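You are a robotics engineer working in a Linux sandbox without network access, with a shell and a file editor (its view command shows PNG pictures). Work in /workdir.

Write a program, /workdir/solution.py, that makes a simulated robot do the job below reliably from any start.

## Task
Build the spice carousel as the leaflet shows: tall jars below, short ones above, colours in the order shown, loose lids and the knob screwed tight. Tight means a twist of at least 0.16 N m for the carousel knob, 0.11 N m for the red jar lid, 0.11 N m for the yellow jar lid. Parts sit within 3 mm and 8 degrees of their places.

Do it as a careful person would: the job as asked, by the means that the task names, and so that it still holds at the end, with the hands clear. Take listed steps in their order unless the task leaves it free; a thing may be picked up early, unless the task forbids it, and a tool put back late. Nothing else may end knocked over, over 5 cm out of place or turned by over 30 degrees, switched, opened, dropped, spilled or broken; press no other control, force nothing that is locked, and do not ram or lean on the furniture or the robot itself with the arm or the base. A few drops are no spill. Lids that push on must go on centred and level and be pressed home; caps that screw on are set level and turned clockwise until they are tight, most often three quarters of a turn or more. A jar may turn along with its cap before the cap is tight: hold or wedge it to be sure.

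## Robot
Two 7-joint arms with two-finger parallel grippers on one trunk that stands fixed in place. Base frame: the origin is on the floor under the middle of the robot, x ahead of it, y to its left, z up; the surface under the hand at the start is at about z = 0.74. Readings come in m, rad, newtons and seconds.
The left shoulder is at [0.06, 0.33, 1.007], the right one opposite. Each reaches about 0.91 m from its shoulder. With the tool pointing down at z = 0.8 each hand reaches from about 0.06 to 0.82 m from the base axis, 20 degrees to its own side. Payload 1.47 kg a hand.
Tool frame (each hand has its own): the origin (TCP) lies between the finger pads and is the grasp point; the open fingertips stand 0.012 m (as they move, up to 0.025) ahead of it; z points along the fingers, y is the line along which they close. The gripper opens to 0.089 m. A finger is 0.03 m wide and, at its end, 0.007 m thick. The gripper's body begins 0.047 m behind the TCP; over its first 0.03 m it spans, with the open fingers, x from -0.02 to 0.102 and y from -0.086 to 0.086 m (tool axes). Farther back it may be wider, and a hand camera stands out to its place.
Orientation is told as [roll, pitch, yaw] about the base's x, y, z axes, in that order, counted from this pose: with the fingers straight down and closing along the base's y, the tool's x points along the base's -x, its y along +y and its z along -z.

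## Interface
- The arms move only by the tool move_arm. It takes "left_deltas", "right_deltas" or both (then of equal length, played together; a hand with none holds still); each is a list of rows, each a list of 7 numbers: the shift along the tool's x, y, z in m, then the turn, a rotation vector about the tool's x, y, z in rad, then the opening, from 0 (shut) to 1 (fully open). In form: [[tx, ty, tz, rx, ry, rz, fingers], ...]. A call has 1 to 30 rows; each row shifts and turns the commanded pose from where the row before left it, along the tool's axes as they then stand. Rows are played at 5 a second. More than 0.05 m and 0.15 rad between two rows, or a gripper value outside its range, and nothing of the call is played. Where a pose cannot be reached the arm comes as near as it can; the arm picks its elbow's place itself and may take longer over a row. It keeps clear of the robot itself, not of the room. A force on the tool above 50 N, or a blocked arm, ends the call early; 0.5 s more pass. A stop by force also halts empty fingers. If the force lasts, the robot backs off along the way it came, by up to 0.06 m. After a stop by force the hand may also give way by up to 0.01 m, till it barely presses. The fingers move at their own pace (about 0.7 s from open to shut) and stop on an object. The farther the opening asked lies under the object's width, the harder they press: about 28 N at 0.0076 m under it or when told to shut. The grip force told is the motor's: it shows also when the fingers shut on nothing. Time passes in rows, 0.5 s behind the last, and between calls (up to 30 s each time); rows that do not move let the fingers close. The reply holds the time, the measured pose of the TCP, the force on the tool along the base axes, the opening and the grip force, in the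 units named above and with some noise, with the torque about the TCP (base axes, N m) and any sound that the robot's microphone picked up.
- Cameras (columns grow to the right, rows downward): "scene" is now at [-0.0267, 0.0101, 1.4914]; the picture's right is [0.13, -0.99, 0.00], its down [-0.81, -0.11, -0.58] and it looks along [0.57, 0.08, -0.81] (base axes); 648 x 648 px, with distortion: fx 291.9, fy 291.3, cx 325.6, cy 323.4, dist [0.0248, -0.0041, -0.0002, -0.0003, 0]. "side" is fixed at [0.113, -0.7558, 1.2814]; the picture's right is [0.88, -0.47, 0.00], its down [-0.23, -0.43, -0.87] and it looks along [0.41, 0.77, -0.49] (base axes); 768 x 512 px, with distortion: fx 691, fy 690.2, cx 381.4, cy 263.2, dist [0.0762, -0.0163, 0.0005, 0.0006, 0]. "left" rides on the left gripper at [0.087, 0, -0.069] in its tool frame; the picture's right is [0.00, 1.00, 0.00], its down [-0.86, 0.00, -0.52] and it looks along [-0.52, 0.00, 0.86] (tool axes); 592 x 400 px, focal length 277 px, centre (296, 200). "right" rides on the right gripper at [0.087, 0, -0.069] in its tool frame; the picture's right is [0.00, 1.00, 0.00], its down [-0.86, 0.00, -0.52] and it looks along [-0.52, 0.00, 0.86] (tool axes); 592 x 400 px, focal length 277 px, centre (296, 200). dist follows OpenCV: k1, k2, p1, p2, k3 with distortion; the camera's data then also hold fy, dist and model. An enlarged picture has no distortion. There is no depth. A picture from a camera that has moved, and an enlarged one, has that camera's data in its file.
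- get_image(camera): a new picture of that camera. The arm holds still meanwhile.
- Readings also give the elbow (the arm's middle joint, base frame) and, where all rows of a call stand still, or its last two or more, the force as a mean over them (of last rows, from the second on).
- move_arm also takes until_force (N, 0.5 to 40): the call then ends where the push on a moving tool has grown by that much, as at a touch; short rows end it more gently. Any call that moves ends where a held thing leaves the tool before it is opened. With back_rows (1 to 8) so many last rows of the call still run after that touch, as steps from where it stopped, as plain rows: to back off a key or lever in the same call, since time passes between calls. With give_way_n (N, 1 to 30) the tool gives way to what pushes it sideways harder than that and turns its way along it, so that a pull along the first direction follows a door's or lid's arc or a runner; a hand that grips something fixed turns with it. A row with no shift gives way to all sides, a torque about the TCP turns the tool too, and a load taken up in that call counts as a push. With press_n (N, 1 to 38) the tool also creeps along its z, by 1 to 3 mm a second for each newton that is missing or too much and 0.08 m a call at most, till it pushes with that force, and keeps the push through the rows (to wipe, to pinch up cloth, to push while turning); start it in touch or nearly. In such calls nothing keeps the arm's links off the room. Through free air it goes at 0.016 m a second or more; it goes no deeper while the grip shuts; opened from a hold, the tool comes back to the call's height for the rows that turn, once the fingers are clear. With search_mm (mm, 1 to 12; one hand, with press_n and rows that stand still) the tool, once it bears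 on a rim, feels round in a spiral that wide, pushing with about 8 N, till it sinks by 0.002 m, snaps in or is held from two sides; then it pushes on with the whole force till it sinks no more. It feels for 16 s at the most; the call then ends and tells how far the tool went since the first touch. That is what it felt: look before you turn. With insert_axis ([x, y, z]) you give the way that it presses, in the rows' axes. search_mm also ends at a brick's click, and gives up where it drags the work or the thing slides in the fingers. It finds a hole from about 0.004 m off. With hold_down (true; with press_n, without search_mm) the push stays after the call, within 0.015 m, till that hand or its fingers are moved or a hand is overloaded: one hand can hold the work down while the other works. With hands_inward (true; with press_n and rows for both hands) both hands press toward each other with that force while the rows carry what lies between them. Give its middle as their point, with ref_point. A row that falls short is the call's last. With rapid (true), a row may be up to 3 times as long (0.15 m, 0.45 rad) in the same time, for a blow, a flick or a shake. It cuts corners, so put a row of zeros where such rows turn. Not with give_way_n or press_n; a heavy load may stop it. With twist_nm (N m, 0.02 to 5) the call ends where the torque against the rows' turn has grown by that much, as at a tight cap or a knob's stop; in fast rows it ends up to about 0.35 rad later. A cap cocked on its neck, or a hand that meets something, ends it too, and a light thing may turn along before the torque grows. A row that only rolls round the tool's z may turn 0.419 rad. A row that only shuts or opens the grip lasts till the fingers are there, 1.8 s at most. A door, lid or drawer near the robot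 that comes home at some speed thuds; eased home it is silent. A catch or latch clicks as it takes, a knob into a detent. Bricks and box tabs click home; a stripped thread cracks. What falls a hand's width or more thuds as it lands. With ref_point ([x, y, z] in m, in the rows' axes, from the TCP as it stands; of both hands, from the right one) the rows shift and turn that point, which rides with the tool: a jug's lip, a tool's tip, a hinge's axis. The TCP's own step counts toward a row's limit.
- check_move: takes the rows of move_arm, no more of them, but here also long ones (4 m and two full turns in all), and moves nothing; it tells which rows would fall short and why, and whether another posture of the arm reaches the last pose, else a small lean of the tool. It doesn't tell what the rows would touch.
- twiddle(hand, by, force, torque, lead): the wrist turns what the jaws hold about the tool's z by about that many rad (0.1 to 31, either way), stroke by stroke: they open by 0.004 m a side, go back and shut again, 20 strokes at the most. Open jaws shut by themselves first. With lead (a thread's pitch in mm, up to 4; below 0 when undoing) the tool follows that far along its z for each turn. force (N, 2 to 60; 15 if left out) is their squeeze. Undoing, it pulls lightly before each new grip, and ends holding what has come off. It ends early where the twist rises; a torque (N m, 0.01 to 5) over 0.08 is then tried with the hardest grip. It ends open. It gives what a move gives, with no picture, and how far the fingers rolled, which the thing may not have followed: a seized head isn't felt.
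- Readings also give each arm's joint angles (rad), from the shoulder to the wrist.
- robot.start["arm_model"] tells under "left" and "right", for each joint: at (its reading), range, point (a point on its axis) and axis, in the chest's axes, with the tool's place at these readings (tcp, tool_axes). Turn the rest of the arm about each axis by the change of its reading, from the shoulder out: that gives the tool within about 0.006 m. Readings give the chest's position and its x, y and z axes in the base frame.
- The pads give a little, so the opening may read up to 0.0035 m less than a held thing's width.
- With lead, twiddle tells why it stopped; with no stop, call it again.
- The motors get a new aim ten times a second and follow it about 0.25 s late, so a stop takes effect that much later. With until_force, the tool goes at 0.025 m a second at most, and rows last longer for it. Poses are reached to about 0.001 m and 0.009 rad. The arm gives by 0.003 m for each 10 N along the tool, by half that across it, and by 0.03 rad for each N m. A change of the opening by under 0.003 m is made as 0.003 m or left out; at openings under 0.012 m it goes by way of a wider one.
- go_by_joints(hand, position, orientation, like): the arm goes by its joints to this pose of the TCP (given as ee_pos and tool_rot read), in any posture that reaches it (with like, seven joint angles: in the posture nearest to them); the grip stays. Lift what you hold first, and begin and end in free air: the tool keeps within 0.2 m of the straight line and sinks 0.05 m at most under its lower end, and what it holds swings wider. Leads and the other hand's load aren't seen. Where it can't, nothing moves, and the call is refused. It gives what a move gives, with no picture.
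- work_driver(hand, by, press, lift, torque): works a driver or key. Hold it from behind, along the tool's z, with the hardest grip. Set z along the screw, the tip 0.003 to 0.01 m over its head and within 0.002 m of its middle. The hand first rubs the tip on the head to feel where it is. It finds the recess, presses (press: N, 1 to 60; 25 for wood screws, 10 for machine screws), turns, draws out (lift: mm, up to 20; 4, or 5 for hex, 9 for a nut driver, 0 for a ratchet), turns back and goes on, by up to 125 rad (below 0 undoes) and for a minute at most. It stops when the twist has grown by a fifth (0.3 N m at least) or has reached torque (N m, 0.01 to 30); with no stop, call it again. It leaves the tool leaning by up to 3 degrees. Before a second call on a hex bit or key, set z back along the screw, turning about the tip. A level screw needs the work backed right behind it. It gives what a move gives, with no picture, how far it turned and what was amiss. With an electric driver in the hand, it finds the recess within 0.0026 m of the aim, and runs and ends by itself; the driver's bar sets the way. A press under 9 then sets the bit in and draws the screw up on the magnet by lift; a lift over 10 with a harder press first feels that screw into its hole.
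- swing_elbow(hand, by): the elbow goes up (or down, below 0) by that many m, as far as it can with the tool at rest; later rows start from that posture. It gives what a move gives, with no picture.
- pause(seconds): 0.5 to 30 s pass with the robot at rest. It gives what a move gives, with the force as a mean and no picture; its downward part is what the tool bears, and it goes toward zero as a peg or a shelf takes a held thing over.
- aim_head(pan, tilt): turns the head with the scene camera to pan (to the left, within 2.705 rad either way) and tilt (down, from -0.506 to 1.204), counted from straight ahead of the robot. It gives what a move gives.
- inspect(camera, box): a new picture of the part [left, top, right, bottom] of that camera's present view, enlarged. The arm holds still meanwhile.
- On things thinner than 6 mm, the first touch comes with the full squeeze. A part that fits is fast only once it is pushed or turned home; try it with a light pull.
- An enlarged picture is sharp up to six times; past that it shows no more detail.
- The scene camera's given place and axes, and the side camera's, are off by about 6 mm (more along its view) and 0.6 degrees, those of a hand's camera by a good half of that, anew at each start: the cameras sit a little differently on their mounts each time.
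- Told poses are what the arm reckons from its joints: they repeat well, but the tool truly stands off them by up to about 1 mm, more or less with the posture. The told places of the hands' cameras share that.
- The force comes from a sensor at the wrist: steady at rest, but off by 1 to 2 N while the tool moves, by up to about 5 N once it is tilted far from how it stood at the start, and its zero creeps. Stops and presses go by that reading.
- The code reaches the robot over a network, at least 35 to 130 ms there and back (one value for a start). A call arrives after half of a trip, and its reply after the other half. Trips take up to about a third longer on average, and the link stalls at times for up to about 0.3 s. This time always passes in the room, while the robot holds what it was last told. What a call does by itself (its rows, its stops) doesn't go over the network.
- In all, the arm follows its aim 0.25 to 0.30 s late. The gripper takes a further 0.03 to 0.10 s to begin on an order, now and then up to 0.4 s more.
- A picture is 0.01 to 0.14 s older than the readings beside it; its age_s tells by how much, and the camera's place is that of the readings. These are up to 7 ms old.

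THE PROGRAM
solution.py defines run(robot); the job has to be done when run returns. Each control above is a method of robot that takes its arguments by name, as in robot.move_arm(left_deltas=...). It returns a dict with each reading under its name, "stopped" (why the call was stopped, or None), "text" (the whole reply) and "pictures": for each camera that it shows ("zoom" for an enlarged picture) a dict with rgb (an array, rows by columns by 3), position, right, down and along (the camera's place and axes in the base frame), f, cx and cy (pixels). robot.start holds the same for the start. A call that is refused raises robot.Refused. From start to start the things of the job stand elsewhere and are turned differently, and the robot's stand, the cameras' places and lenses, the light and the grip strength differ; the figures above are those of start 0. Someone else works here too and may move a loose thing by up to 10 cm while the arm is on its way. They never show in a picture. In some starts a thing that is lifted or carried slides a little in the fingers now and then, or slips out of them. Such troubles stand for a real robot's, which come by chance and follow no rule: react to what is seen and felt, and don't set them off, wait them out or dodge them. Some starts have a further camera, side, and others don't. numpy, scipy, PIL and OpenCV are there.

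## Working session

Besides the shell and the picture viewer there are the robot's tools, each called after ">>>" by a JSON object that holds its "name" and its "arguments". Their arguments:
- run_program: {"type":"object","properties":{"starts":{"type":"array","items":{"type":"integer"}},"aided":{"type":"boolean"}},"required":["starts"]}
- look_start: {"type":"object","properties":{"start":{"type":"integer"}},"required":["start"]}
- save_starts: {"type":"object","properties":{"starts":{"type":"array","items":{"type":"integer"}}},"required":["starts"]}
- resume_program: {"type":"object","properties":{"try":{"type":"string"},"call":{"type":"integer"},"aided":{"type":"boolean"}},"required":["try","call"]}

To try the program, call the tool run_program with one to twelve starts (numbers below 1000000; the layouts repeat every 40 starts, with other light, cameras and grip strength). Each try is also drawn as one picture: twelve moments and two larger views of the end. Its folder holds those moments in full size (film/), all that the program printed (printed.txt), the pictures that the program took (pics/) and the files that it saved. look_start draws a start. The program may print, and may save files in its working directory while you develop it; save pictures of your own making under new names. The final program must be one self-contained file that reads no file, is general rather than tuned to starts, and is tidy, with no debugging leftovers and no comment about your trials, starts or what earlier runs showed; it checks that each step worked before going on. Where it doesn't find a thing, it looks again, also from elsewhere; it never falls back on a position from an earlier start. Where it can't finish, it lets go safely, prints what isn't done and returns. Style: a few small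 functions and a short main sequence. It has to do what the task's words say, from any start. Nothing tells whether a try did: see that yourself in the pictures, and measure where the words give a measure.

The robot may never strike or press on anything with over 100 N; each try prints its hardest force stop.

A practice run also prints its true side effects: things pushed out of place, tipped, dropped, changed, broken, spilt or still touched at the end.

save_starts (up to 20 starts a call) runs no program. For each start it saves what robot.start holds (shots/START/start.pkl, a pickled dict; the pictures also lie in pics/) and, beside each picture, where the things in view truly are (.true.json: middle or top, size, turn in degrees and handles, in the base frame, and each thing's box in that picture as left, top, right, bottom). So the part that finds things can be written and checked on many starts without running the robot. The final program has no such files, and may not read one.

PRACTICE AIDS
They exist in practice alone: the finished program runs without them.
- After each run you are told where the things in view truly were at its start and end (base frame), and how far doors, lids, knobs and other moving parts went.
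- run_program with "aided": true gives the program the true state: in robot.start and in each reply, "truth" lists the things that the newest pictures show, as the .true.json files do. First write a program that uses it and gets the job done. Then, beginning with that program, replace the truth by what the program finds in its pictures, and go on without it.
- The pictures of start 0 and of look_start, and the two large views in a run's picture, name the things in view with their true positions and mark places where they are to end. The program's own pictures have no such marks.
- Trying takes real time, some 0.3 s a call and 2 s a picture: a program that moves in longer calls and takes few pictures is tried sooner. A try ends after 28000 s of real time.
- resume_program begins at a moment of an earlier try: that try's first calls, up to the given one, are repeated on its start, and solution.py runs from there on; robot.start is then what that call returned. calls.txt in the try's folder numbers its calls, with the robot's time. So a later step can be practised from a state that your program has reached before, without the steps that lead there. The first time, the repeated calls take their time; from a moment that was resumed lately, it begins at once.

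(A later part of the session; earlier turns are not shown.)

```bash
cd /workdir/dev; cat p3.py
```

```text
# ---------------------------------------------------------------- the bench

SURVEY = ((0.50, 0.30, -2.2, 0.2), (0.56, 0.36, -1.3, 0.55), (0.60, 0.17, -0.2, 0.55),
          (0.44, 0.17, 0.0, 0.55), (0.45, 0.42, 0.1, 0.55), (0.60, 0.38, 1.0, 0.55))   # x, y, heading, tilt
BUILT_IN = np.array([0.004, 0.004, 0.001, 0.02, 0.02, 1e-5])
IN_HAND = np.array([0.004, 0.004, 0.004, 1e-5, 1e-5, 1e-5])


def insist(possible):
    """Gives up a plan that the arm can't follow."""
    if not possible:
        raise Replan


class Bench:
    """What stands where on the table, and the two arms that work there."""

    def __init__(self, robot, foot, parts):
        readings = dict(robot.start)
        self.arms = [Arm(robot, readings, name) for name in ("left", "right")]
        self.foot, self.loose, self.built, self.placed = foot, list(parts), [foot], set()
        self.typical = self.leaflet = self.clutter = self.area = None
        self.plan, self.tried = None, Counter()

    @property
    def things(self):
        return self.built + self.loose

    @property
    def top(self):
        """The highest tray on the rod, or the foot before there is one."""
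        return [t for t in self.built if t.kind in ("foot", "tray")][-1]

    @property
    def lost(self):
        """The jars that have left their pockets."""
        return [t for t in self.loose if t in self.placed]

    def obstacles(self, fixed=(), without=(), points=()):
        fixed = [t for t in (*self.built, *fixed) if t not in without]
        return Obstacles(np.vstack([self.leaflet, self.clutter, *points] + [t.skin for t in fixed]),
                         [t for t in self.loose if t not in (*fixed, *without)])

    def partner(self, arm):
        return self.arms[arm.side > 0]

    def route(self, arm, start, end):
        """Poses from over start to over end that pass above everything. A load rises no sooner than it must."""
        obstacles = self.obstacles(without=[arm.load], points=[self.partner(arm).skin])
        poses, floor = [start, *arm.flight(start, end)], min(start[0][2], end[0][2])
        if arm.load:
            poses = [raised(pose, floor - pose[0][2]) for pose in poses]
        legs = [[a, *line(a, b, split=3)] for a, b in zip(poses, poses[1:])]

        def climb(legs, top=floor):
            for leg in legs:
                while not obstacles.passable([at_least(pose, top) for pose in leg], max(arm.opening, arm.gap), arm):
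                    insist((top := top + 0.012) < 1.16)
                yield top

        tops = np.minimum([*climb(legs)], [*climb(legs[::-1])][::-1])
        return [at_least(pose, tops[max(k - 2, 0):k + 2].max()) for k, pose in enumerate(poses)]

    def travel(self, arm, end, within=0.002):
        """Goes to a pose by rows."""
        stops = self.route(arm, arm.pose, end)
        arm.play(through([arm.pose, stops[0], *stops]))
        if stops[-1][0][2] > end[0][2]:
            arm.settle_at(stops[-1], 0.005)
        arm.settle_at(end, within)

    def gate(self, arm, pose):
        """A pose like this one that can be swung to or from: high, well within reach and clear of the other arm."""
        if not self.partner(arm).is_parked:
            pose = shifted(pose, np.array([0, arm.side * max(0.25 - arm.side * pose[0][1], 0), 0]))
        out = (pose[0] - arm.shoulder) * [1, 1, 0]
        pose = shifted(pose, unit(out) * min(0.55 - np.linalg.norm(out), 0))
        lowest = min(hand_skin(pose, OPEN)[:, 2].min(), arm.wrist(pose)[2] - 0.05)
        return raised(pose, max(max(t.at(t.shape.height)[2] for t in self.built) + 0.065 - lowest, 0))

    def approach(self, arm, end, within=0.002):
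        """Brings the empty hand to a pose, with the arm in its plain posture."""
        if np.linalg.norm((gate := self.gate(arm, arm.pose))[0] - arm.pose[0]) > 0.005:
            self.travel(arm, gate, 0.02)
        if not arm.swing_to(gate := self.gate(arm, end)) and arm.swing_to(arm.rest):
            arm.swing_to(gate)
        if not np.allclose(arm.pose[0], end[0], atol=within) or arm.gap < arm.opening - 0.003:
            insist(end is arm.rest or arm.reaches([*self.route(arm, arm.pose, end), end]))
            self.travel(arm, end, within)

    def clear_above(self, arm, pose):
        """The lowest pose over this one at which the hand is clear of everything."""
        obstacles = self.obstacles(without=[arm.load], points=[self.partner(arm).skin])
        while not obstacles.passable([pose], arm.gap if arm.load else OPEN, arm) and pose[0][2] < 1.1:
            pose = raised(pose, 0.01)
        return pose

    def park(self, arm):
        if not arm.is_parked:
            self.approach(arm, arm.rest, 0.01)


# ---------------------------------------------------------------- looking

def sweep(bench, shift):
    """Takes pictures of the whole table with both hands."""
    views = []
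    for (x, y, heading, tilt), arm in product(SURVEY, bench.arms):
        arm.opening = OPEN
        pose = np.array([x + shift, 0.04 + y * arm.side + shift, 1.05]), attitude(heading * arm.side, tilt)
        arm.play(arm.flight(arm.pose, pose))
        views.append(arm.look())
    return views


def survey(bench):
    """Calibrates the hand cameras and finds all parts."""
    views, cameras = [arm.look() for arm in bench.arms], [arm.camera for arm in bench.arms]
    large = [t for t in bench.things if t.kind in ("foot", "tray")]
    for shift in (0.0, 0.04, -0.04):
        views += sweep(bench, shift)
        bench.typical = calibrate(views, cameras)
        if not (missing := search(large, views, [], bench.typical)):
            bench.leaflet = leaflet_points(views, bench.foot)
            if not (missing := search([t for t in bench.loose if t not in large], views, large, bench.typical, bench.leaflet)):
                break
    else:
        raise Trouble("can't find the " + ", the ".join(map(str, missing)))
    standing = [t for t in bench.things if t.tilt < 0.01]
    fit(standing, views, STANDING, bench.things, (0.002, 0.001), cameras)
    bench.area = cv2.convexHull(np.float32([t.p[:2] for t in standing]))
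    edge = max(bench.foot.p[1] + 0.49, *(t.skin[:, 1].max() + 0.004 for t in bench.loose))
    bench.clutter = np.mgrid[0.3:0.9:0.012, 0:0.25:0.012, 0:1].reshape(3, -1).T + [0, edge, MAT + 0.04]


def resurvey(bench):
    """Looks for all loose things afresh."""
    views, missing = [], None
    log("resurvey")  #D
    for shift in (0.0, 0.04, -0.04):
        for arm in bench.arms:
            bench.park(arm)
        views += sweep(bench, shift)
        if missing is None:
            find_carousel(bench, views)
            views += count_jars(bench)
            missing = bench.loose
        missing = [t for t in missing if not confirm(bench, t, views)]
        if missing:
            missing = search(missing, views, [t for t in bench.things if t not in missing], bench.typical, bench.leaflet)
        if not missing:
            return
    raise Trouble("can't find the " + ", the ".join(map(str, missing)))


def find_carousel(bench, views):
    """Measures the carousel, and searches round its place if it isn't there."""
    try:
        check_carousel(bench, views)
    except Trouble:
        shifts = ((guess.p - bench.top.p) * [1, 1, 0] for guess in EdgeStack(views).guesses([bench.top], 20))
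        shift = next((s for s in shifts if np.linalg.norm(s) < 0.12), 0)
        log("   carousel moved", shift)  #D
        for part in bench.built:
            if not part.is_jar:
                part.place(part.p + shift, part.R)
        check_carousel(bench, views)


def face_carousel(bench, arm, tilt, back, height):
    """A picture of the carousel, taken with the hand so far before it and so high over the mat."""
    heading = bearing(bench.foot.p - arm.shoulder)
    return hover(bench, arm, (bench.foot.p - back * level(heading), attitude(heading, tilt)), height)


def shows_jar(bench, jar, views, least):
    """Whether the pictures show this jar where it should be. An empty pocket has much the same outline."""
    others = [t for t in bench.things if t is not jar]
    share = fit([seen := jar.moved(jar.p, jar.R)], views, BUILT_IN, others)[0]
    if share < 0.8 * bench.typical or colour_of(seen, views, others) not in (jar.colour, None): log("   shows?", jar, round(share / bench.typical, 2), colour_of(seen, views, others))  #D
    return share > (least if colour_of(seen, views, others) in (jar.colour, None) else 0.9) * bench.typical


def count_jars(bench):
    """Looks at the top tray from two sides, and returns the pictures. Jars that have left it count as loose again."""
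    if not (jars := bench.top.riders):
        return []
    views = [face_carousel(bench, arm, 0.9, 0.095, jars[0].at(jars[0].shape.height)[2] - MAT + 0.09) for arm in bench.arms]
    check_carousel(bench, views)
    for jar in [jar for jar in jars if not shows_jar(bench, jar, views, 0.45)]:
        jars.remove(jar)
        bench.built.remove(jar)
        bench.loose.append(jar)
    return views


def confirm(bench, thing, views):
    """Refits a loose thing where it is thought to be. Tells whether it is there."""
    others = [t for t in bench.things if t is not thing]
    found = thing.moved(np.r_[thing.p[:2], MAT], rot(bearing(thing.R[:, 0]) * UP))
    share = fit([found], views, STANDING, others)[0] if thing.tilt < 0.03 and thing.p[2] < MAT + 0.004 else 0
    if share < 0.75 * bench.typical:
        share, found = locate(thing, views, others, 0.8 * bench.typical)
    if share < 0.7 * bench.typical or np.linalg.norm(found.middle - thing.middle) > 0.002: log("   confirm", thing, round(share / bench.typical, 2), (found.middle - thing.middle) * 1000, round(found.tilt, 3), colour_of(found, views, others))  #D
    look_alikes = thing.is_jar or thing.kind == "lid"
    if share < 0.6 * bench.typical or look_alikes and colour_of(found, views, others) not in (thing.colour, None):
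        return False
    thing.place(found.p, found.R)
    return True


def strayed(bench, view):
    """Whether a standing thing that should be near and in plain view is gone from its place."""
    for thing in (t for t in bench.loose if t.tilt < 0.01 and np.linalg.norm(t.p - view.p) < 0.27):
        others = [t for t in bench.things if t is not thing]
        if view.shows(thing.skin).all() and len(thing.outline(view.p, others)[0]) > 0.8 * len(thing.outline(view.p)[0]):
            share = fit([thing.moved(thing.p, thing.R)], [view], STANDING, others, (0.004, 0.0015))[0] / bench.typical
            if share < 0.55: log("   strayed?", thing, round(share, 2), round(np.linalg.norm(thing.p - view.p), 2))  #D
            if share < 0.3:
                return True
    return False


def refit(bench, part, views, held=None):
    """Measures where a part of the carousel is, and returns how much higher it seems than it should be."""
    before, R, fits = part.p, part.R, []
    others = [t for t in (*bench.things, held) if t and t not in [arm.load for arm in bench.arms]]
    for turn in (0, -0.17, 0.17, -0.35, 0.35, 0.52)[:6 if part.kind == "tray" else 1]:
        part.place(before, R @ rot(turn * UP))
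        share = fit([part], views, STANDING if part is bench.foot else BUILT_IN, others)[0]
        fits.append((share - 0.05 * bool(turn), part.p, part.R))
        if share > 0.8 * bench.typical:
            break
    share, *pose = max(fits, key=lambda f: f[0])
    part.place(*pose)
    higher, ray = part.p[2] - before[2], np.mean([unit(part.at(0.04) - view.p) for view in views], 0)
    shift = -higher * ray * 6 * ray[2] / (6 * ray[2] ** 2 + 1)       # a picture tells least along its line of sight
    part.place(np.r_[(part.p + shift)[:2], before[2]], part.R)
    log("   refit", part, round(share / bench.typical, 2), ((part.p - before)[:2] * 1000).round(1), round(higher * 1000, 1), part.p, part.R[:2, 2].round(3), round(bearing(part.R[:, 0]), 3))  #D
    if share < 0.45 * bench.typical:
        raise Trouble(f"the {part} isn't where it should be")
    return higher


def check_carousel(bench, views, jar=None, held=None):
    """Measures the top tray with its jars, or the foot before there is one, and then the one jar."""
    refit(bench, bench.top, views, held)
    for part in bench.built:
        if not part.is_jar:
            part.place(part.p + (bench.top.at(0.02) - part.at(0.02)) * [1, 1, 0], part.R)
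    if jar and jar.is_jar:
        refit(bench, jar, views, held)


def slide_in_hand(bench, arm, view):
    """Measures how far the held thing lies from where it was gripped."""
    if arm.gap < arm.hold.width - 0.005:
        raise Trouble(f"the {arm.load} has slipped out of the hand")
    expected, was_down = arm.hold.carried(arm.load, arm.pose), arm.pose[1] @ -arm.origin[1][2]
    starts = [(0, -UP)] + [(sag, down) for sag in (0.005, 0.01, 0.015) for down in (-UP, was_down)]
    fits = [(fit([held := expected.moved(expected.p + sag * down, expected.R)], [view], IN_HAND)[0] - 6 * sag, held.p)
            for sag, down in starts]
    share, place = max(fits, key=lambda f: f[0])
    log("   in hand", round(share / bench.typical, 2), ((place - expected.p) * 1000).round(1), arm.gap)  #D
    return (place - expected.p) * (share > 0.4 * bench.typical)


# ---------------------------------------------------------------- choosing how

def ways(bench, thing, seat):
    """Ways to take a thing and set it on a seat, best first. Those that were tried in vain count as worse."""
    ghost, found = seat.ghost(thing), []
    rise = seat.entry + (0.07 if thing.is_jar else 0.01)
    here, there = bench.obstacles(fixed=[thing]), bench.obstacles(without=[thing])
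    for (rank, hold), arm in product(enumerate(HOLDS[thing.kind][:seat.holds]), bench.arms):
        key = arm, hold, *np.rint(np.r_[thing.p, ghost.p] / 0.03)
        if bench.tried[key] < 1 and (takes := stances(arm, hold, thing, hold.width + 0.013, here)):
            extra = 0.04 * rank + 0.3 * np.linalg.norm(thing.p - arm.shoulder) + 0.05 * arm.is_parked + bench.tried[key]
            for take, put in product(takes, stances(arm, hold, ghost, hold.width + 0.006, there, rise=rise)):
                twist = 0.05 * abs(arm.roll(take.pose) - arm.roll(put.pose))
                found.append(Way(take.cost + put.cost + extra + twist, key, arm, hold, take, put))
    return sorted(found, key=lambda way: way.cost)


def free_spots(bench, thing, keep_clear):
    """Places on the mat for a thing to wait, the roomiest and handiest first."""
    others = np.vstack([t.skin[::3] for t in bench.things if t is not thing] + [bench.leaflet[::19], *keep_clear])
    others, radius, scored, spots = others[others[:, 2] < MAT + 0.1, :2], thing.shape.r.max(), [], []
    for spot in np.mgrid[0.36:0.86:0.02, -0.4:0.5:0.02].reshape(2, -1).T:
        free = np.linalg.norm(others - spot, axis=1).min() - radius
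        on_mat = cv2.pointPolygonTest(bench.area, tuple(spot), True) > radius - 0.01
        if free > 0.015 and on_mat and np.linalg.norm(spot - bench.foot.p[:2]) > 0.125 + radius:
            scored.append((min(free, 0.05) - 0.08 * np.linalg.norm(spot - [0.5, 0.3 * thing.p[1]]), spot))
    for _, spot in sorted(scored, key=lambda s: -s[0]):
        if all(np.linalg.norm(spot - s) > 0.05 for s in spots) and np.linalg.norm(spot - thing.p[:2]) > 0.03:
            spots.append(spot)
    return spots[:12]


def leads_on(bench, thing, ghost, seat):
    """Whether a thing that waited as ghost could go on from there to its seat, or at least be stood up."""
    bench.loose[bench.loose.index(thing)] = ghost
    upright = Seat(ghost.moved(np.r_[ghost.middle[:2], MAT]))
    options = ways(bench, ghost, seat) or ghost.tilt > 0.5 and ways(bench, ghost, upright)
    bench.loose[bench.loose.index(ghost)] = thing
    return bool(options)


def set_aside(bench, thing, seat=None, keep_clear=(), depth=0):
    """Moves a thing, or what hems it in, to a free spot, from which it can go on to seat if that is given."""
    poses = [resting(thing, 0, 0)]
    if thing.tilt > 0.5:
        poses += [resting(thing, 1.47 if thing.kind == "knob" else 1.57, yaw) for yaw in (np.pi, 2.4, -2.4)]
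    for crowded, pose, spot in product((False, True), poses, free_spots(bench, thing, keep_clear)):
        stop = Seat(pose.moved(pose.p + np.r_[spot - pose.middle[:2], 0], pose.R))
        if any(stop.base.holds(t.skin, 0.01).any() for t in bench.things if t is not thing):
            continue
        options = [w for w in ways(bench, thing, stop) if not w.put.blockers and (crowded and depth < 2 or not w.take.blockers)]
        if options and (seat is None or leads_on(bench, thing, stop.base, seat)):
            way = options[0]
            log("set aside", thing, thing.middle, "->", stop.base.middle, round(stop.base.tilt, 1), *way.take.blockers)  #D
            if way.take.blockers:
                return set_aside(bench, way.take.blockers[0], None, [hand_skin(way.take.pose, OPEN), *keep_clear], depth + 1)
            return carry(bench, thing, stop, way)
    raise Trouble(f"no way to move the {thing}")


def prepare(bench, thing, seat):
    """Makes a way from the thing to its seat, setting it or other things aside where need be."""
    for _ in range(8):
        if thing.is_jar and thing.tilt > 0.01 or not (options := ways(bench, thing, seat)):
            set_aside(bench, thing, seat)
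        elif blockers := options[0].take.blockers + options[0].put.blockers:
            set_aside(bench, blockers[0], None, [hand_skin(s.pose, OPEN) for s in (options[0].take, options[0].put)])
        else:
            return options[0]
    raise Trouble(f"no way to bring the {thing}")


# ---------------------------------------------------------------- handling

def hover(bench, arm, pose, height=0.05):
    """Brings the open hand over a pose, with the other one out of the way, and takes a picture."""
    bench.park(bench.partner(arm))
    arm.opening = OPEN
    bench.approach(arm, bench.clear_above(arm, raised(pose, height)))
    return arm.look()


def straddle(arm, thing, pose, opening):
    """Comes straight down round a thing."""
    arm.opening = opening
    arm.settle_at((np.r_[pose[0][:2], arm.pose[0][2]], pose[1]), 0.001)
    if arm.touch(pose) and arm.pose[0][2] > pose[0][2] + 0.003:
        raise Trouble(f"the hand met something on its way down to the {thing}")
    arm.settle_at(pose)


def lookout(bench, arm, seat, pose):
    """The pose over a seat from which the hand sees it past what it holds."""
    aside = 0.045 * level(bearing(pose[0] - arm.shoulder) + arm.side * 2.0)
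    return bench.clear_above(arm, shifted(raised(pose, seat.entry), aside * (seat.base in bench.built)))


def can_carry(bench, thing, seat, way, stops=()):
    """Whether the arm, as it stands over the thing, can take it by these stops all the way to its seat."""
    arm, stops = copy(way.arm), [way.arm.pose, *stops]
    arm.load, arm.hold, arm.opening = thing, way.hold, way.hold.width
    for end in (lookout(bench, arm, seat, way.put.pose), raised(way.put.pose, seat.entry)):
        stops += [*bench.route(arm, stops[-1], end), end]
    return arm.reaches(stops[1:] + [way.put.pose])


def take(bench, thing, seat, way):
    """Takes the thing up after a close look, from three sides if it doesn't stand upright or was missed before."""
    arm, hold, bench.plan = way.arm, way.hold, way.key
    log("take", thing, thing.middle, arm.name, "hold", HOLDS[thing.kind].index(hold), "head", round(heading_of(way.take.pose[1]), 2), round(heading_of(way.put.pose[1]), 2), "cost", round(way.take.cost, 2), round(way.put.cost, 2))  #D
    heading, plain = bearing(thing.p - arm.shoulder), thing.tilt < 0.01 and not thing.was_missed
    sides = [(thing.middle + 0.1 * level(heading + side), attitude(heading, 0.55)) for side in (-2.2, 2.2) if not plain]
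    views = [hover(bench, arm, pose, 0.1) for pose in sides if arm.slack(raised(pose, 0.1)) > 0.01]
    views.append(hover(bench, arm, way.take.pose))
    if not confirm(bench, thing, views) or plain and (thing.tilt > 0.01 or strayed(bench, views[-1])):
        bench.tried[way.key] += 0.4
        bench.plan, thing.was_missed = None, True
        resurvey(bench)
        raise Replan
    spins = hold.spin(thing, way.take.pose) + np.array([0, -0.13, 0.13])
    found = [s for s in stances(arm, hold, thing, hold.width + 0.011, bench.obstacles(fixed=[thing]), spins) if not s.blockers]
    insist(found and can_carry(bench, thing, seat, way, [found[0].pose]))
    straddle(arm, thing, found[0].pose, hold.width + 0.012)
    arm.grip(hold.width)
    p, R = arm.origin = arm.pose
    arm.load, arm.hold = thing, Hold((thing.p - p) @ R * [1, 0, 1] + hold.p * [0, 1, 0], R.T @ thing.R, hold.width)
    arm.go(bench.clear_above(arm, raised(arm.pose, 0.03)))
    insist(can_carry(bench, thing, seat, way))


def lower(bench, arm, seat, planned):
    """Leads the held thing down on to its seat after a close look, and leaves the fingers shut."""
    thing, gripped = arm.load, arm.hold
    for missed in range(4):
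        bench.travel(arm, lookout(bench, arm, seat, arm.hold.like(seat.ghost(thing), planned)))
        view, arm.hold = arm.look(), gripped
        slide = slide_in_hand(bench, arm, view)
        sideways = (missed % 2 or thing.tilt > 0.5) and np.linalg.norm(slide[:2]) > 0.0015
        sag = max(-slide[2], 0) * (missed % 2 or slide[2] < -0.003)
        arm.hold = Hold(gripped.p + np.r_[slide[:2] * sideways, -sag] @ arm.pose[1], gripped.R, gripped.width)
        if seat.base in bench.built and seat.base is not bench.foot:
            check_carousel(bench, [view], seat.base, arm.hold.carried(thing, arm.pose))
        pose = arm.hold.like(seat.ghost(thing), planned)
        bench.travel(arm, raised(pose, seat.entry), 0.0004)
        for force in (7, 12, 12):
            arm.touch(raised(pose, -0.0015 - sag), force)
            log("   lowered", bool(arm.readings["stopped"]), (arm.pose[0] - pose[0]) * 1000, arm["ft_force"])  #D
            short = arm.pose[0][2] - pose[0][2]
            if short > seat.depth - 0.003 and seat.base is bench.foot and arm.feel_for_hole():
                pose = np.r_[arm.pose[0][:2], pose[0][2]], pose[1]
            elif thing.is_jar or not 0.003 < short < seat.depth - 0.003:
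                break
        lowest = arm.pose
        if short < seat.slack:
            return
        if arm.touch(raised(pose, seat.entry + 0.01), 10):        # it has caught already
            return arm.go(lowest)
    raise Trouble(f"the {thing} doesn't go on to its seat")


def release(bench, arm):
    """Opens the fingers a little and lifts the hand clear."""
    if arm.load:
        left = arm.hold.carried(arm.load, arm.pose)
        arm.load.place(left.p, left.R)
    arm.load = None
    arm.fingers(arm.opening or arm.gap + 0.007)
    arm.go(bench.clear_above(arm, raised(arm.pose, 0.05)))
    arm.fingers(OPEN)


def carry(bench, thing, seat, way):
    """Takes the thing to a free spot."""
    take(bench, thing, seat, way)
    lower(bench, way.arm, seat, way.put.pose)
    release(bench, way.arm)
    if not confirm(bench, thing, [way.arm.look()]):
        raise Trouble(f"the {thing} didn't stay where it was put")


def bring(bench, thing, seat):
    """Takes the thing and sets it on its seat. Returns the arm, which still holds it."""
    bench.plan = (way := prepare(bench, thing, seat)).key
    if seat.base is bench.foot:                               # what the hand will hold hides the rod
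        check_carousel(bench, [hover(bench, way.arm, way.put.pose, seat.entry + 0.02)])
    take(bench, thing, seat, way)
    lower(bench, way.arm, seat, way.put.pose)
    return way.arm
```

```bash
cd /workdir/dev; cat mk.sh; ./mk.sh final; wc -l /workdir/solution.py; sed -n 1,330p /workdir/solution.py
```

```text
#!/bin/bash
# mk.sh dev [tail] | final
cd /workdir/dev
if [ "$1" = final ]; then
  for f in p1.py p2.py p3.py p4.py; do grep -v '#D$' $f; [ $f != p4.py ] && printf '\n\n'; done > ../solution.py
else
  for f in p1.py p2.py p3.py p4.py tail.py $2; do cat $f; printf '\n\n'; done > ../solution.py
fi
python3 -m py_compile ../solution.py && wc -l ../solution.py; rm -rf ../__pycache__
1729 ../solution.py
1729 /workdir/solution.py
"""Builds the spice carousel. Lengths are in metres, angles in radians, places in the base frame."""
from collections import Counter, namedtuple
from contextlib import suppress
from copy import copy
from itertools import islice, product

import cv2
import numpy as np
from scipy.spatial.distance import cdist
from scipy.spatial.transform import Rotation

UP = np.array([0.0, 0.0, 1.0])
MAT = 0.746
CELL = 0.0025
TABLE = (0.30, 1.00, -0.62, 0.74)
POCKET_CIRCLE = 0.058
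COLOURS = ("red", "yellow", "green", "blue", "black", "white")      # anticlockwise from above
HUES = {"red": 0.0, "wood": 0.8, "yellow": 1.55, "green": 2.4, "blue": -2.05}


def rot(vector):
    return Rotation.from_rotvec(vector).as_matrix()


def unit(v):
    return v / np.maximum(np.linalg.norm(v, axis=-1, keepdims=True), 1e-12)


def wrap(angle, period=2 * np.pi):
    return (angle + period / 2) % period - period / 2


def level(angle):
    """The level unit vector of an azimuth."""
    return np.stack([np.cos(angle), np.sin(angle), np.zeros_like(angle)], -1)


def bearing(v):
    return np.arctan2(v[1], v[0])


def swing_from(a, b):
    """The shortest turn that takes direction a to direction b, as a rotation vector."""
    axis = np.cross(a, b)
    return unit(axis) * np.arctan2(np.linalg.norm(axis), a @ b)


# ---------------------------------------------------------------- models of the parts and the hand

class Shape:
    """A turned part, in mm as (radius, height): its profile, the circles on it that show, and its coloured ones."""

    def __init__(self, profile, rims, paint, pockets=()):
        self.r, self.z = np.array(profile, float).T / 1000
        self.height = self.z[-1]
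        rims = [(0, *c) for c in rims] + [(POCKET_CIRCLE * level(k * np.pi / 3), *c) for c in pockets for k in range(6)]
        self.rims, self.tangents = np.hstack([self.circle(c, r / 1000, z / 1000) for c, r, z in rims])
        self.paint = np.vstack([self.circle(0, r / 1000, z / 1000)[0] for r, z in paint])
        self.walls = np.array([(np.interp(z, self.z[i:i + 2], self.r[i:i + 2]), z, dr / dz)
                               for i, (dr, dz) in enumerate(zip(np.diff(self.r), np.diff(self.z))) if abs(dr) < 2 * dz
                               for z in np.arange(self.z[i] + 0.0015, self.z[i + 1] - 0.001, 0.003)])
        steps = np.r_[0, np.cumsum(np.hypot(np.diff(self.r), np.diff(self.z)))]
        along = np.unique(np.r_[steps, np.arange(0, steps[-1], 0.009)])
        skin = [*zip(np.interp(along, steps, self.r), np.interp(along, steps, self.z)), (self.r[-1] / 2, self.height)]
        self.skin = np.vstack([self.circle(0, r, z)[0][::2] for r, z in skin] + [self.rims[::3]])

    @staticmethod
    def circle(centre, r, z):
        a = np.linspace(0, 2 * np.pi, 12 + int(r * 900), endpoint=False)
        return np.array([centre + r * level(a) + z * UP, level(a + np.pi / 2)])

    def outline(self, eye):
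        """Points and tangents of the rims, and of the silhouette as seen from eye."""
        r, z, slope = self.walls.T
        cosine = (r + slope * (eye[2] - z)) / max(np.hypot(*eye[:2]), 1e-6)
        r, z, slope, cosine = (np.tile(v[abs(cosine) < 1], 2)[:, None] for v in (r, z, slope, cosine))
        out = level(bearing(eye) + np.arccos(cosine[:, 0]) * np.repeat([1, -1], len(r) // 2))
        return np.vstack([self.rims, r * out + z * UP]), np.vstack([self.tangents, unit(slope * out + UP)])


def jar_shape(height, label, lidded):
    rims = [(21, z) for z in (0.5, *label)]
    band = [(21.2, z) for z in np.linspace(label[0] + 2, label[1] - 2, 4)]
    if lidded:
        return Shape([(21, 0), (21, height - 12), (21.5, height - 12), (21.5, height + 2)],
                     rims + [(21.5, height - 11.5), (21.5, height + 1.6)], band + [(12, height + 2.2), (21.7, height - 5)])
    return Shape([(21, 0), (21, height - 14), (18, height - 12), (18, height)],
                 rims + [(21, height - 14), (18, height - 12), (18, height), (15.8, height)], band)


SHAPES = {
    "foot": Shape([(75, 0), (75, 12), (20, 18), (4, 18), (4, 169), (3.1, 171)], [(75, 0), (75, 12), (3.5, 171)], [(50, 16)]),
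    "tray": Shape([(85, 0), (85, 5), (12.5, 5), (12.5, 30)], [(85, 0), (85, 5), (12.5, 30), (4.2, 30)], [(25, 5.2)],
                  pockets=[(22.3, 14), (25.5, 14)]),
    "ring": Shape([(20, 0), (20, 8)], [(20, 8), (20, 0), (4.2, 7.5)], [(10, 8.2), (15, 8.2)]),
    "sleeve": Shape([(11.2, 0), (11.2, 70)], [(11.2, 70), (11.2, 0), (4.3, 69), (4.3, 1)], [(11.4, 35), (8, 70.2)]),
    "knob": Shape([(12, 0), (12, 15), (8.5, 36), (16.5, 41), (16.5, 54), (11, 60)],
                  [(12, 0), (16.5, 41), (16.5, 54), (11, 60)], [(12.2, 8), (16.7, 47), (6, 60.2)]),
    "lid": Shape([(21.5, 0), (21.5, 14)], [(21.5, 0), (21.5, 13.6)], [(8, 14.2), (15, 14.2), (21.7, 7)]),
    "tall": jar_shape(82, (16.5, 52.5), True), "open tall": jar_shape(82, (16.5, 52.5), False),
    "short": jar_shape(52, (11, 34), True), "open short": jar_shape(52, (11, 34), False),
}


class Thing:
    """A part with its pose: p is the middle of its underside, the third column of R its axis."""

    def __init__(self, kind, colour=None, p=None, R=np.eye(3)):
        self.kind, self.colour, self.p, self.R = kind, colour, p, R
        self.riders, self.turned, self.was_missed = [], 0.0, False

    def __str__(self):
        return f"{self.colour} {self.kind}" + " jar" * self.is_jar

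    @property
    def is_jar(self):
        return self.kind.endswith(("tall", "short"))

    @property
    def shape(self):
        return SHAPES[self.kind]

    def at(self, height):
        return self.p + height * self.R[:, 2]

    @property
    def middle(self):
        return self.at(self.shape.height / 2)

    @property
    def skin(self):
        return self.p + self.shape.skin @ self.R.T

    @property
    def tilt(self):
        return np.arccos(np.clip(self.R[2, 2], -1, 1))

    @property
    def is_down(self):
        return self.skin[:, 2].min() < MAT + 0.015

    def moved(self, p, R=np.eye(3)):
        return Thing(self.kind, self.colour, np.array(p, float), R)

    def place(self, p, R):
        """Gives the part a new pose; what rides on it goes along."""
        for rider in self.riders:
            rider.place(p + R @ self.R.T @ (rider.p - self.p), R @ self.R.T @ rider.R)
        self.p, self.R = p, R

    def holds(self, points, margin=0.0):
        """Which points lie in the part, grown by margin."""
        q, s = (points - self.p) @ self.R, self.shape
        return np.hypot(q[..., 0], q[..., 1]) < np.interp(q[..., 2], s.z, s.r, -1, -1) + margin

    def in_sight(self, points, eye, others=()):
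        """Which of these points on the part are not hidden from eye by the part itself or by others."""
        rays = points[:, None] + unit(eye - points)[:, None] * np.r_[0.001, 0.003:0.15:0.005][:, None]
        hidden = self.holds(rays, -0.0003).any(1)
        for other in others:
            gap = np.linalg.norm(rays[:, ::4] - other.middle, axis=2).min(initial=1)
            if other is not self and gap < other.shape.r.max() + other.shape.height / 2 + 0.01:
                hidden |= other.holds(rays[:, 1:], 0.0015).any(1)
        return ~hidden

    def outline(self, eye, others=()):
        points, tangents = self.shape.outline((eye - self.p) @ self.R)
        points, tangents = self.p + points @ self.R.T, tangents @ self.R.T
        seen = self.in_sight(points, eye, others)
        pieces = [(points[seen], tangents[seen])] + [jar.outline(eye, others) for jar in self.riders]
        return tuple(np.vstack(piece) for piece in zip(*pieces))


def tip_reach(gap):
    """How far the fingertips stand ahead of the TCP at this opening."""
    return np.sqrt(0.0547 ** 2 - (gap / 2 - 0.0094) ** 2) - 0.030


def hand_boxes(gap):
    """The +y half of the hand as boxes (x0, x1, y0, y1, z0, z1) in the tool frame, fingers first."""
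    h, t = gap / 2, tip_reach(gap)
    return np.array([
        [-0.015, 0.015, h, h + 0.007, t - 0.038, t], [-0.009, 0.009, h, h + 0.013, t - 0.038, t - 0.008],
        [-0.014, 0.014, h - 0.002, h + 0.019, -0.047, t - 0.038], [-0.007, 0.007, h, h + 0.033, -0.047, -0.028],
        [-0.007, 0.007, 0, 0.055 + 0.35 * gap, -0.07, -0.038], [-0.025, 0.029, 0, 0.051, -0.085, -0.047],
        [-0.037, 0.037, 0, 0.052, -0.22, -0.085], [-0.056, 0, 0, 0.017, -0.119, -0.082],
        [0.075, 0.112, 0, 0.013, -0.096, -0.062], [0.035, 0.08, 0, 0.007, -0.125, -0.086],
        [-0.06, 0.06, 0, 0.06, -0.3, -0.2]])


def box_corners(boxes):
    """The corners of the boxes and of their mirror images."""
    corners = np.stack([boxes[:, [i, j, k]] for i in (0, 1) for j in (2, 3) for k in (4, 5)], 1)
    return np.vstack([corners, corners * [1, -1, 1]])


# ---------------------------------------------------------------- seeing

CAMERA_AT = np.array([0.0867, 0.0, -0.0688])
CAMERA_AXES = rot([0, -0.5435, 0]) @ rot([0, 0, np.pi / 2])


class Camera:
    """What is learnt about a hand camera: the error of its mount and the colour in which it shows the mat."""

    def __init__(self):
        self.mount = np.zeros(6)
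        self.mat = np.ones(3)


class View:
    """One picture of a hand camera."""

    def __init__(self, picture, camera, tool_p, tool_R, gap):
        self.camera, self.tool_p, self.tool_R, self.gap = camera, tool_p, tool_R, gap
        self.f, self.centre = picture["f"], np.array([picture["cx"], picture["cy"]]) - 0.5
        self.image = cv2.GaussianBlur(np.float32(picture["rgb"]), (0, 0), 0.7) + 5
        self.update()

    def update(self):
        """Places the camera by what is known of its mount, and masks the fingers."""
        self.p = self.tool_p + self.tool_R @ (CAMERA_AT + CAMERA_AXES @ self.camera.mount[:3])
        self.R = self.tool_R @ CAMERA_AXES @ rot(self.camera.mount[3:])
        self.clear = np.pad(np.ones(np.array(self.image.shape[:2]) - 6, np.float32), 3)
        for corners in box_corners(hand_boxes(self.gap)[:6] + [-0.001, 0.001] * 3):
            pixels = self.project(self.tool_p + corners @ self.tool_R.T)
            cv2.fillConvexPoly(self.clear, cv2.convexHull(np.int32(pixels)), 0)

    def project(self, points):
        q = (points - self.p) @ self.R
        return self.centre + self.f * q[..., :2] / np.maximum(q[..., 2:], 0.005)

    def sample(self, image, pixels):
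        return cv2.remap(image, np.float32(pixels), None, cv2.INTER_LINEAR)

    def shows(self, points):
        return self.sample(self.clear, self.project(points)[None])[0] > 0.99 if len(points) else np.zeros(0, bool)

    def flat(self, image, corner, size, z):
        """The image as laid on the level plane z: a grid of size (nx, ny) that starts at corner."""
        K = np.array([[self.f, 0, self.centre[0]], [0, self.f, self.centre[1]], [0, 0, 1]])
        H = K @ self.R.T @ np.column_stack([[0, CELL, 0], [CELL, 0, 0], np.r_[corner, z] - self.p])
        return cv2.warpPerspective(image, H, size[::-1], flags=cv2.INTER_LINEAR | cv2.WARP_INVERSE_MAP)

    def edges(self, thing, others, span):
        """Looks up to span across the thing's outline for edges: points, normals, edge pixels, weights."""
        points, tangents = thing.outline(self.p, others)
        shown = self.shows(points)
        if shown.sum() < 8:
            return None
        points, u = points[shown], self.project(points[shown])
        normals = unit(self.project(points + 1e-4 * tangents[shown]) - u)[:, ::-1] * [1, -1]
        span = max(span * self.f / np.linalg.norm(thing.middle - self.p), 1.5)
        offsets = np.arange(-np.ceil(span) - 1, np.ceil(span) + 1.1, 0.5)
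        lines = u[:, None] + offsets[:, None] * normals[:, None]
        along = normals[:, None, ::-1] * [1, -1]
        colours = sum(self.sample(self.image, lines + k * along) for k in (-1, 0, 1)) / 3
        slope = np.linalg.norm(colours[:, 2:] - colours[:, :-2], axis=2)
        a, b, c, offsets = slope[:, :-2], slope[:, 1:-1], slope[:, 2:], offsets[2:-2]
        peaks = np.where((b >= a) & (b > c) & (self.sample(self.clear, lines[:, 2:-2]) > 0.99), b, 0)
        best = np.arange(len(u)), np.argmax(np.sqrt(peaks) * np.exp(-0.7 * (offsets / span) ** 2), 1)
        shift = offsets[best[1]] + 0.25 * (a - c)[best] / np.minimum((a - 2 * b + c)[best], -1e-6)
        contrast = peaks[best] / (colours[:, 2:-2][best].mean(1) + 15)
        return points, normals, u + np.clip(shift, -span, span)[:, None] * normals, np.minimum(contrast / 0.12, 1) ** 2


STANDING = np.array([0.02, 0.02, 1e-5, 1e-5, 1e-5, 1e-5])          # how freely a fit may shift and turn a part
FREE = np.array([0.01, 0.01, 0.01, 0.2, 0.2, 1e-5])
MOUNT = np.array([0.004, 0.004, 0.004, 0.01, 0.01, 0.01])


def fit(things, views, freedom, others=(), spans=(0.005, 0.003, 0.0015, 0.001), cameras=()):
    """Moves the things, and the mounts of the cameras given, till their outlines lie on the views' edges.

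    Returns for each thing the share of its visible outline that is borne out."""
    sigma = np.concatenate([freedom + (t.kind == "tray") * np.r_[0, 0, 0, 0, 0, 0.3] for t in things]
                           + [MOUNT] * len(cameras))
    total = np.concatenate([np.zeros(6 * len(things))] + [c.mount for c in cameras])
    for span in spans:
        found = [(i, v, (e[0] - t.p) @ t.R, *e[1:]) for i, t in enumerate(things) for v in views
                 if (e := v.edges(t, others, span))]
        for _ in range(3):
            A, b = np.diag(sigma ** -2.0), -total / sigma ** 2
            hits, counts = np.zeros(len(things)), np.full(len(things), 10.0)
            for i, view, local, normals, pixels, weights in found:
                t, R = things[i], view.R
                q = (t.p + local @ t.R.T - view.p) @ R
                error = ((view.centre + view.f * q[:, :2] / q[:, 2:] - pixels) * normals).sum(1)
                g = view.f / q[:, 2:] * np.c_[normals, -(normals * q[:, :2]).sum(1) / q[:, 2]]
                J, index = np.c_[g @ R.T, np.cross(local, g @ R.T @ t.R)], np.arange(6) + 6 * i
                if view.camera in cameras:
                    J = np.c_[J, -g, np.cross(g, q)]
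                    index = np.r_[index, np.arange(6) + 6 * (len(things) + cameras.index(view.camera))]
                pixel = q[:, 2] / view.f
                w = weights / (1 + (error / np.maximum(span / 3 / pixel, 0.4)) ** 2)
                A[np.ix_(index, index)] += J.T @ (J * w[:, None])
                b[index] -= J.T @ (w * error)
                hits[i] += np.sqrt(weights) @ (abs(error) < np.maximum(0.0007 / pixel, 0.8))
                counts[i] += len(error)
            step = np.linalg.solve(A, b)
            total += step
            for t, d in zip(things, step.reshape(-1, 6)):
                t.place(t.p + d[:3], t.R @ rot(d[3:]))
            for camera, mount in zip(cameras, total.reshape(-1, 6)[len(things):]):
                camera.mount = mount.copy()
            for view in views if cameras else ():
                view.update()
    return hits / counts


def tint_of(thing, views, others=()):
    """The thing's coloured faces against the mat, in logarithms: red over green, green over blue, brightness."""
    paint, samples = thing.shape.paint, [np.zeros((1, 3))]
    normals = np.where(paint[:, 2:] > thing.shape.height, UP, unit(paint * [1, 1, 0])) @ thing.R.T
    points = thing.p + paint @ thing.R.T
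    for view in views:
        seen = points[view.shows(points) & ((unit(view.p - points) * normals).sum(1) > 0.4)]
        seen = seen[thing.in_sight(seen, view.p, others)]
        if len(seen):
            samples.append(np.log(view.sample(view.image, view.project(seen)[None])[0] / view.camera.mat))
    return np.median(np.vstack(samples) @ [[1, 0, 1 / 3], [-1, 1, 1 / 3], [0, -1, 1 / 3]], 0)


def colour_of(thing, views, others=()):
    x, y, brightness = tint_of(thing, views, others)
    if x == y == brightness == 0:
        return None
    if thing.kind == "knob" and np.hypot(x, y) < 0.6 and brightness < -0.3:
        return "wood"
    if np.hypot(x, y) < 0.23:
```

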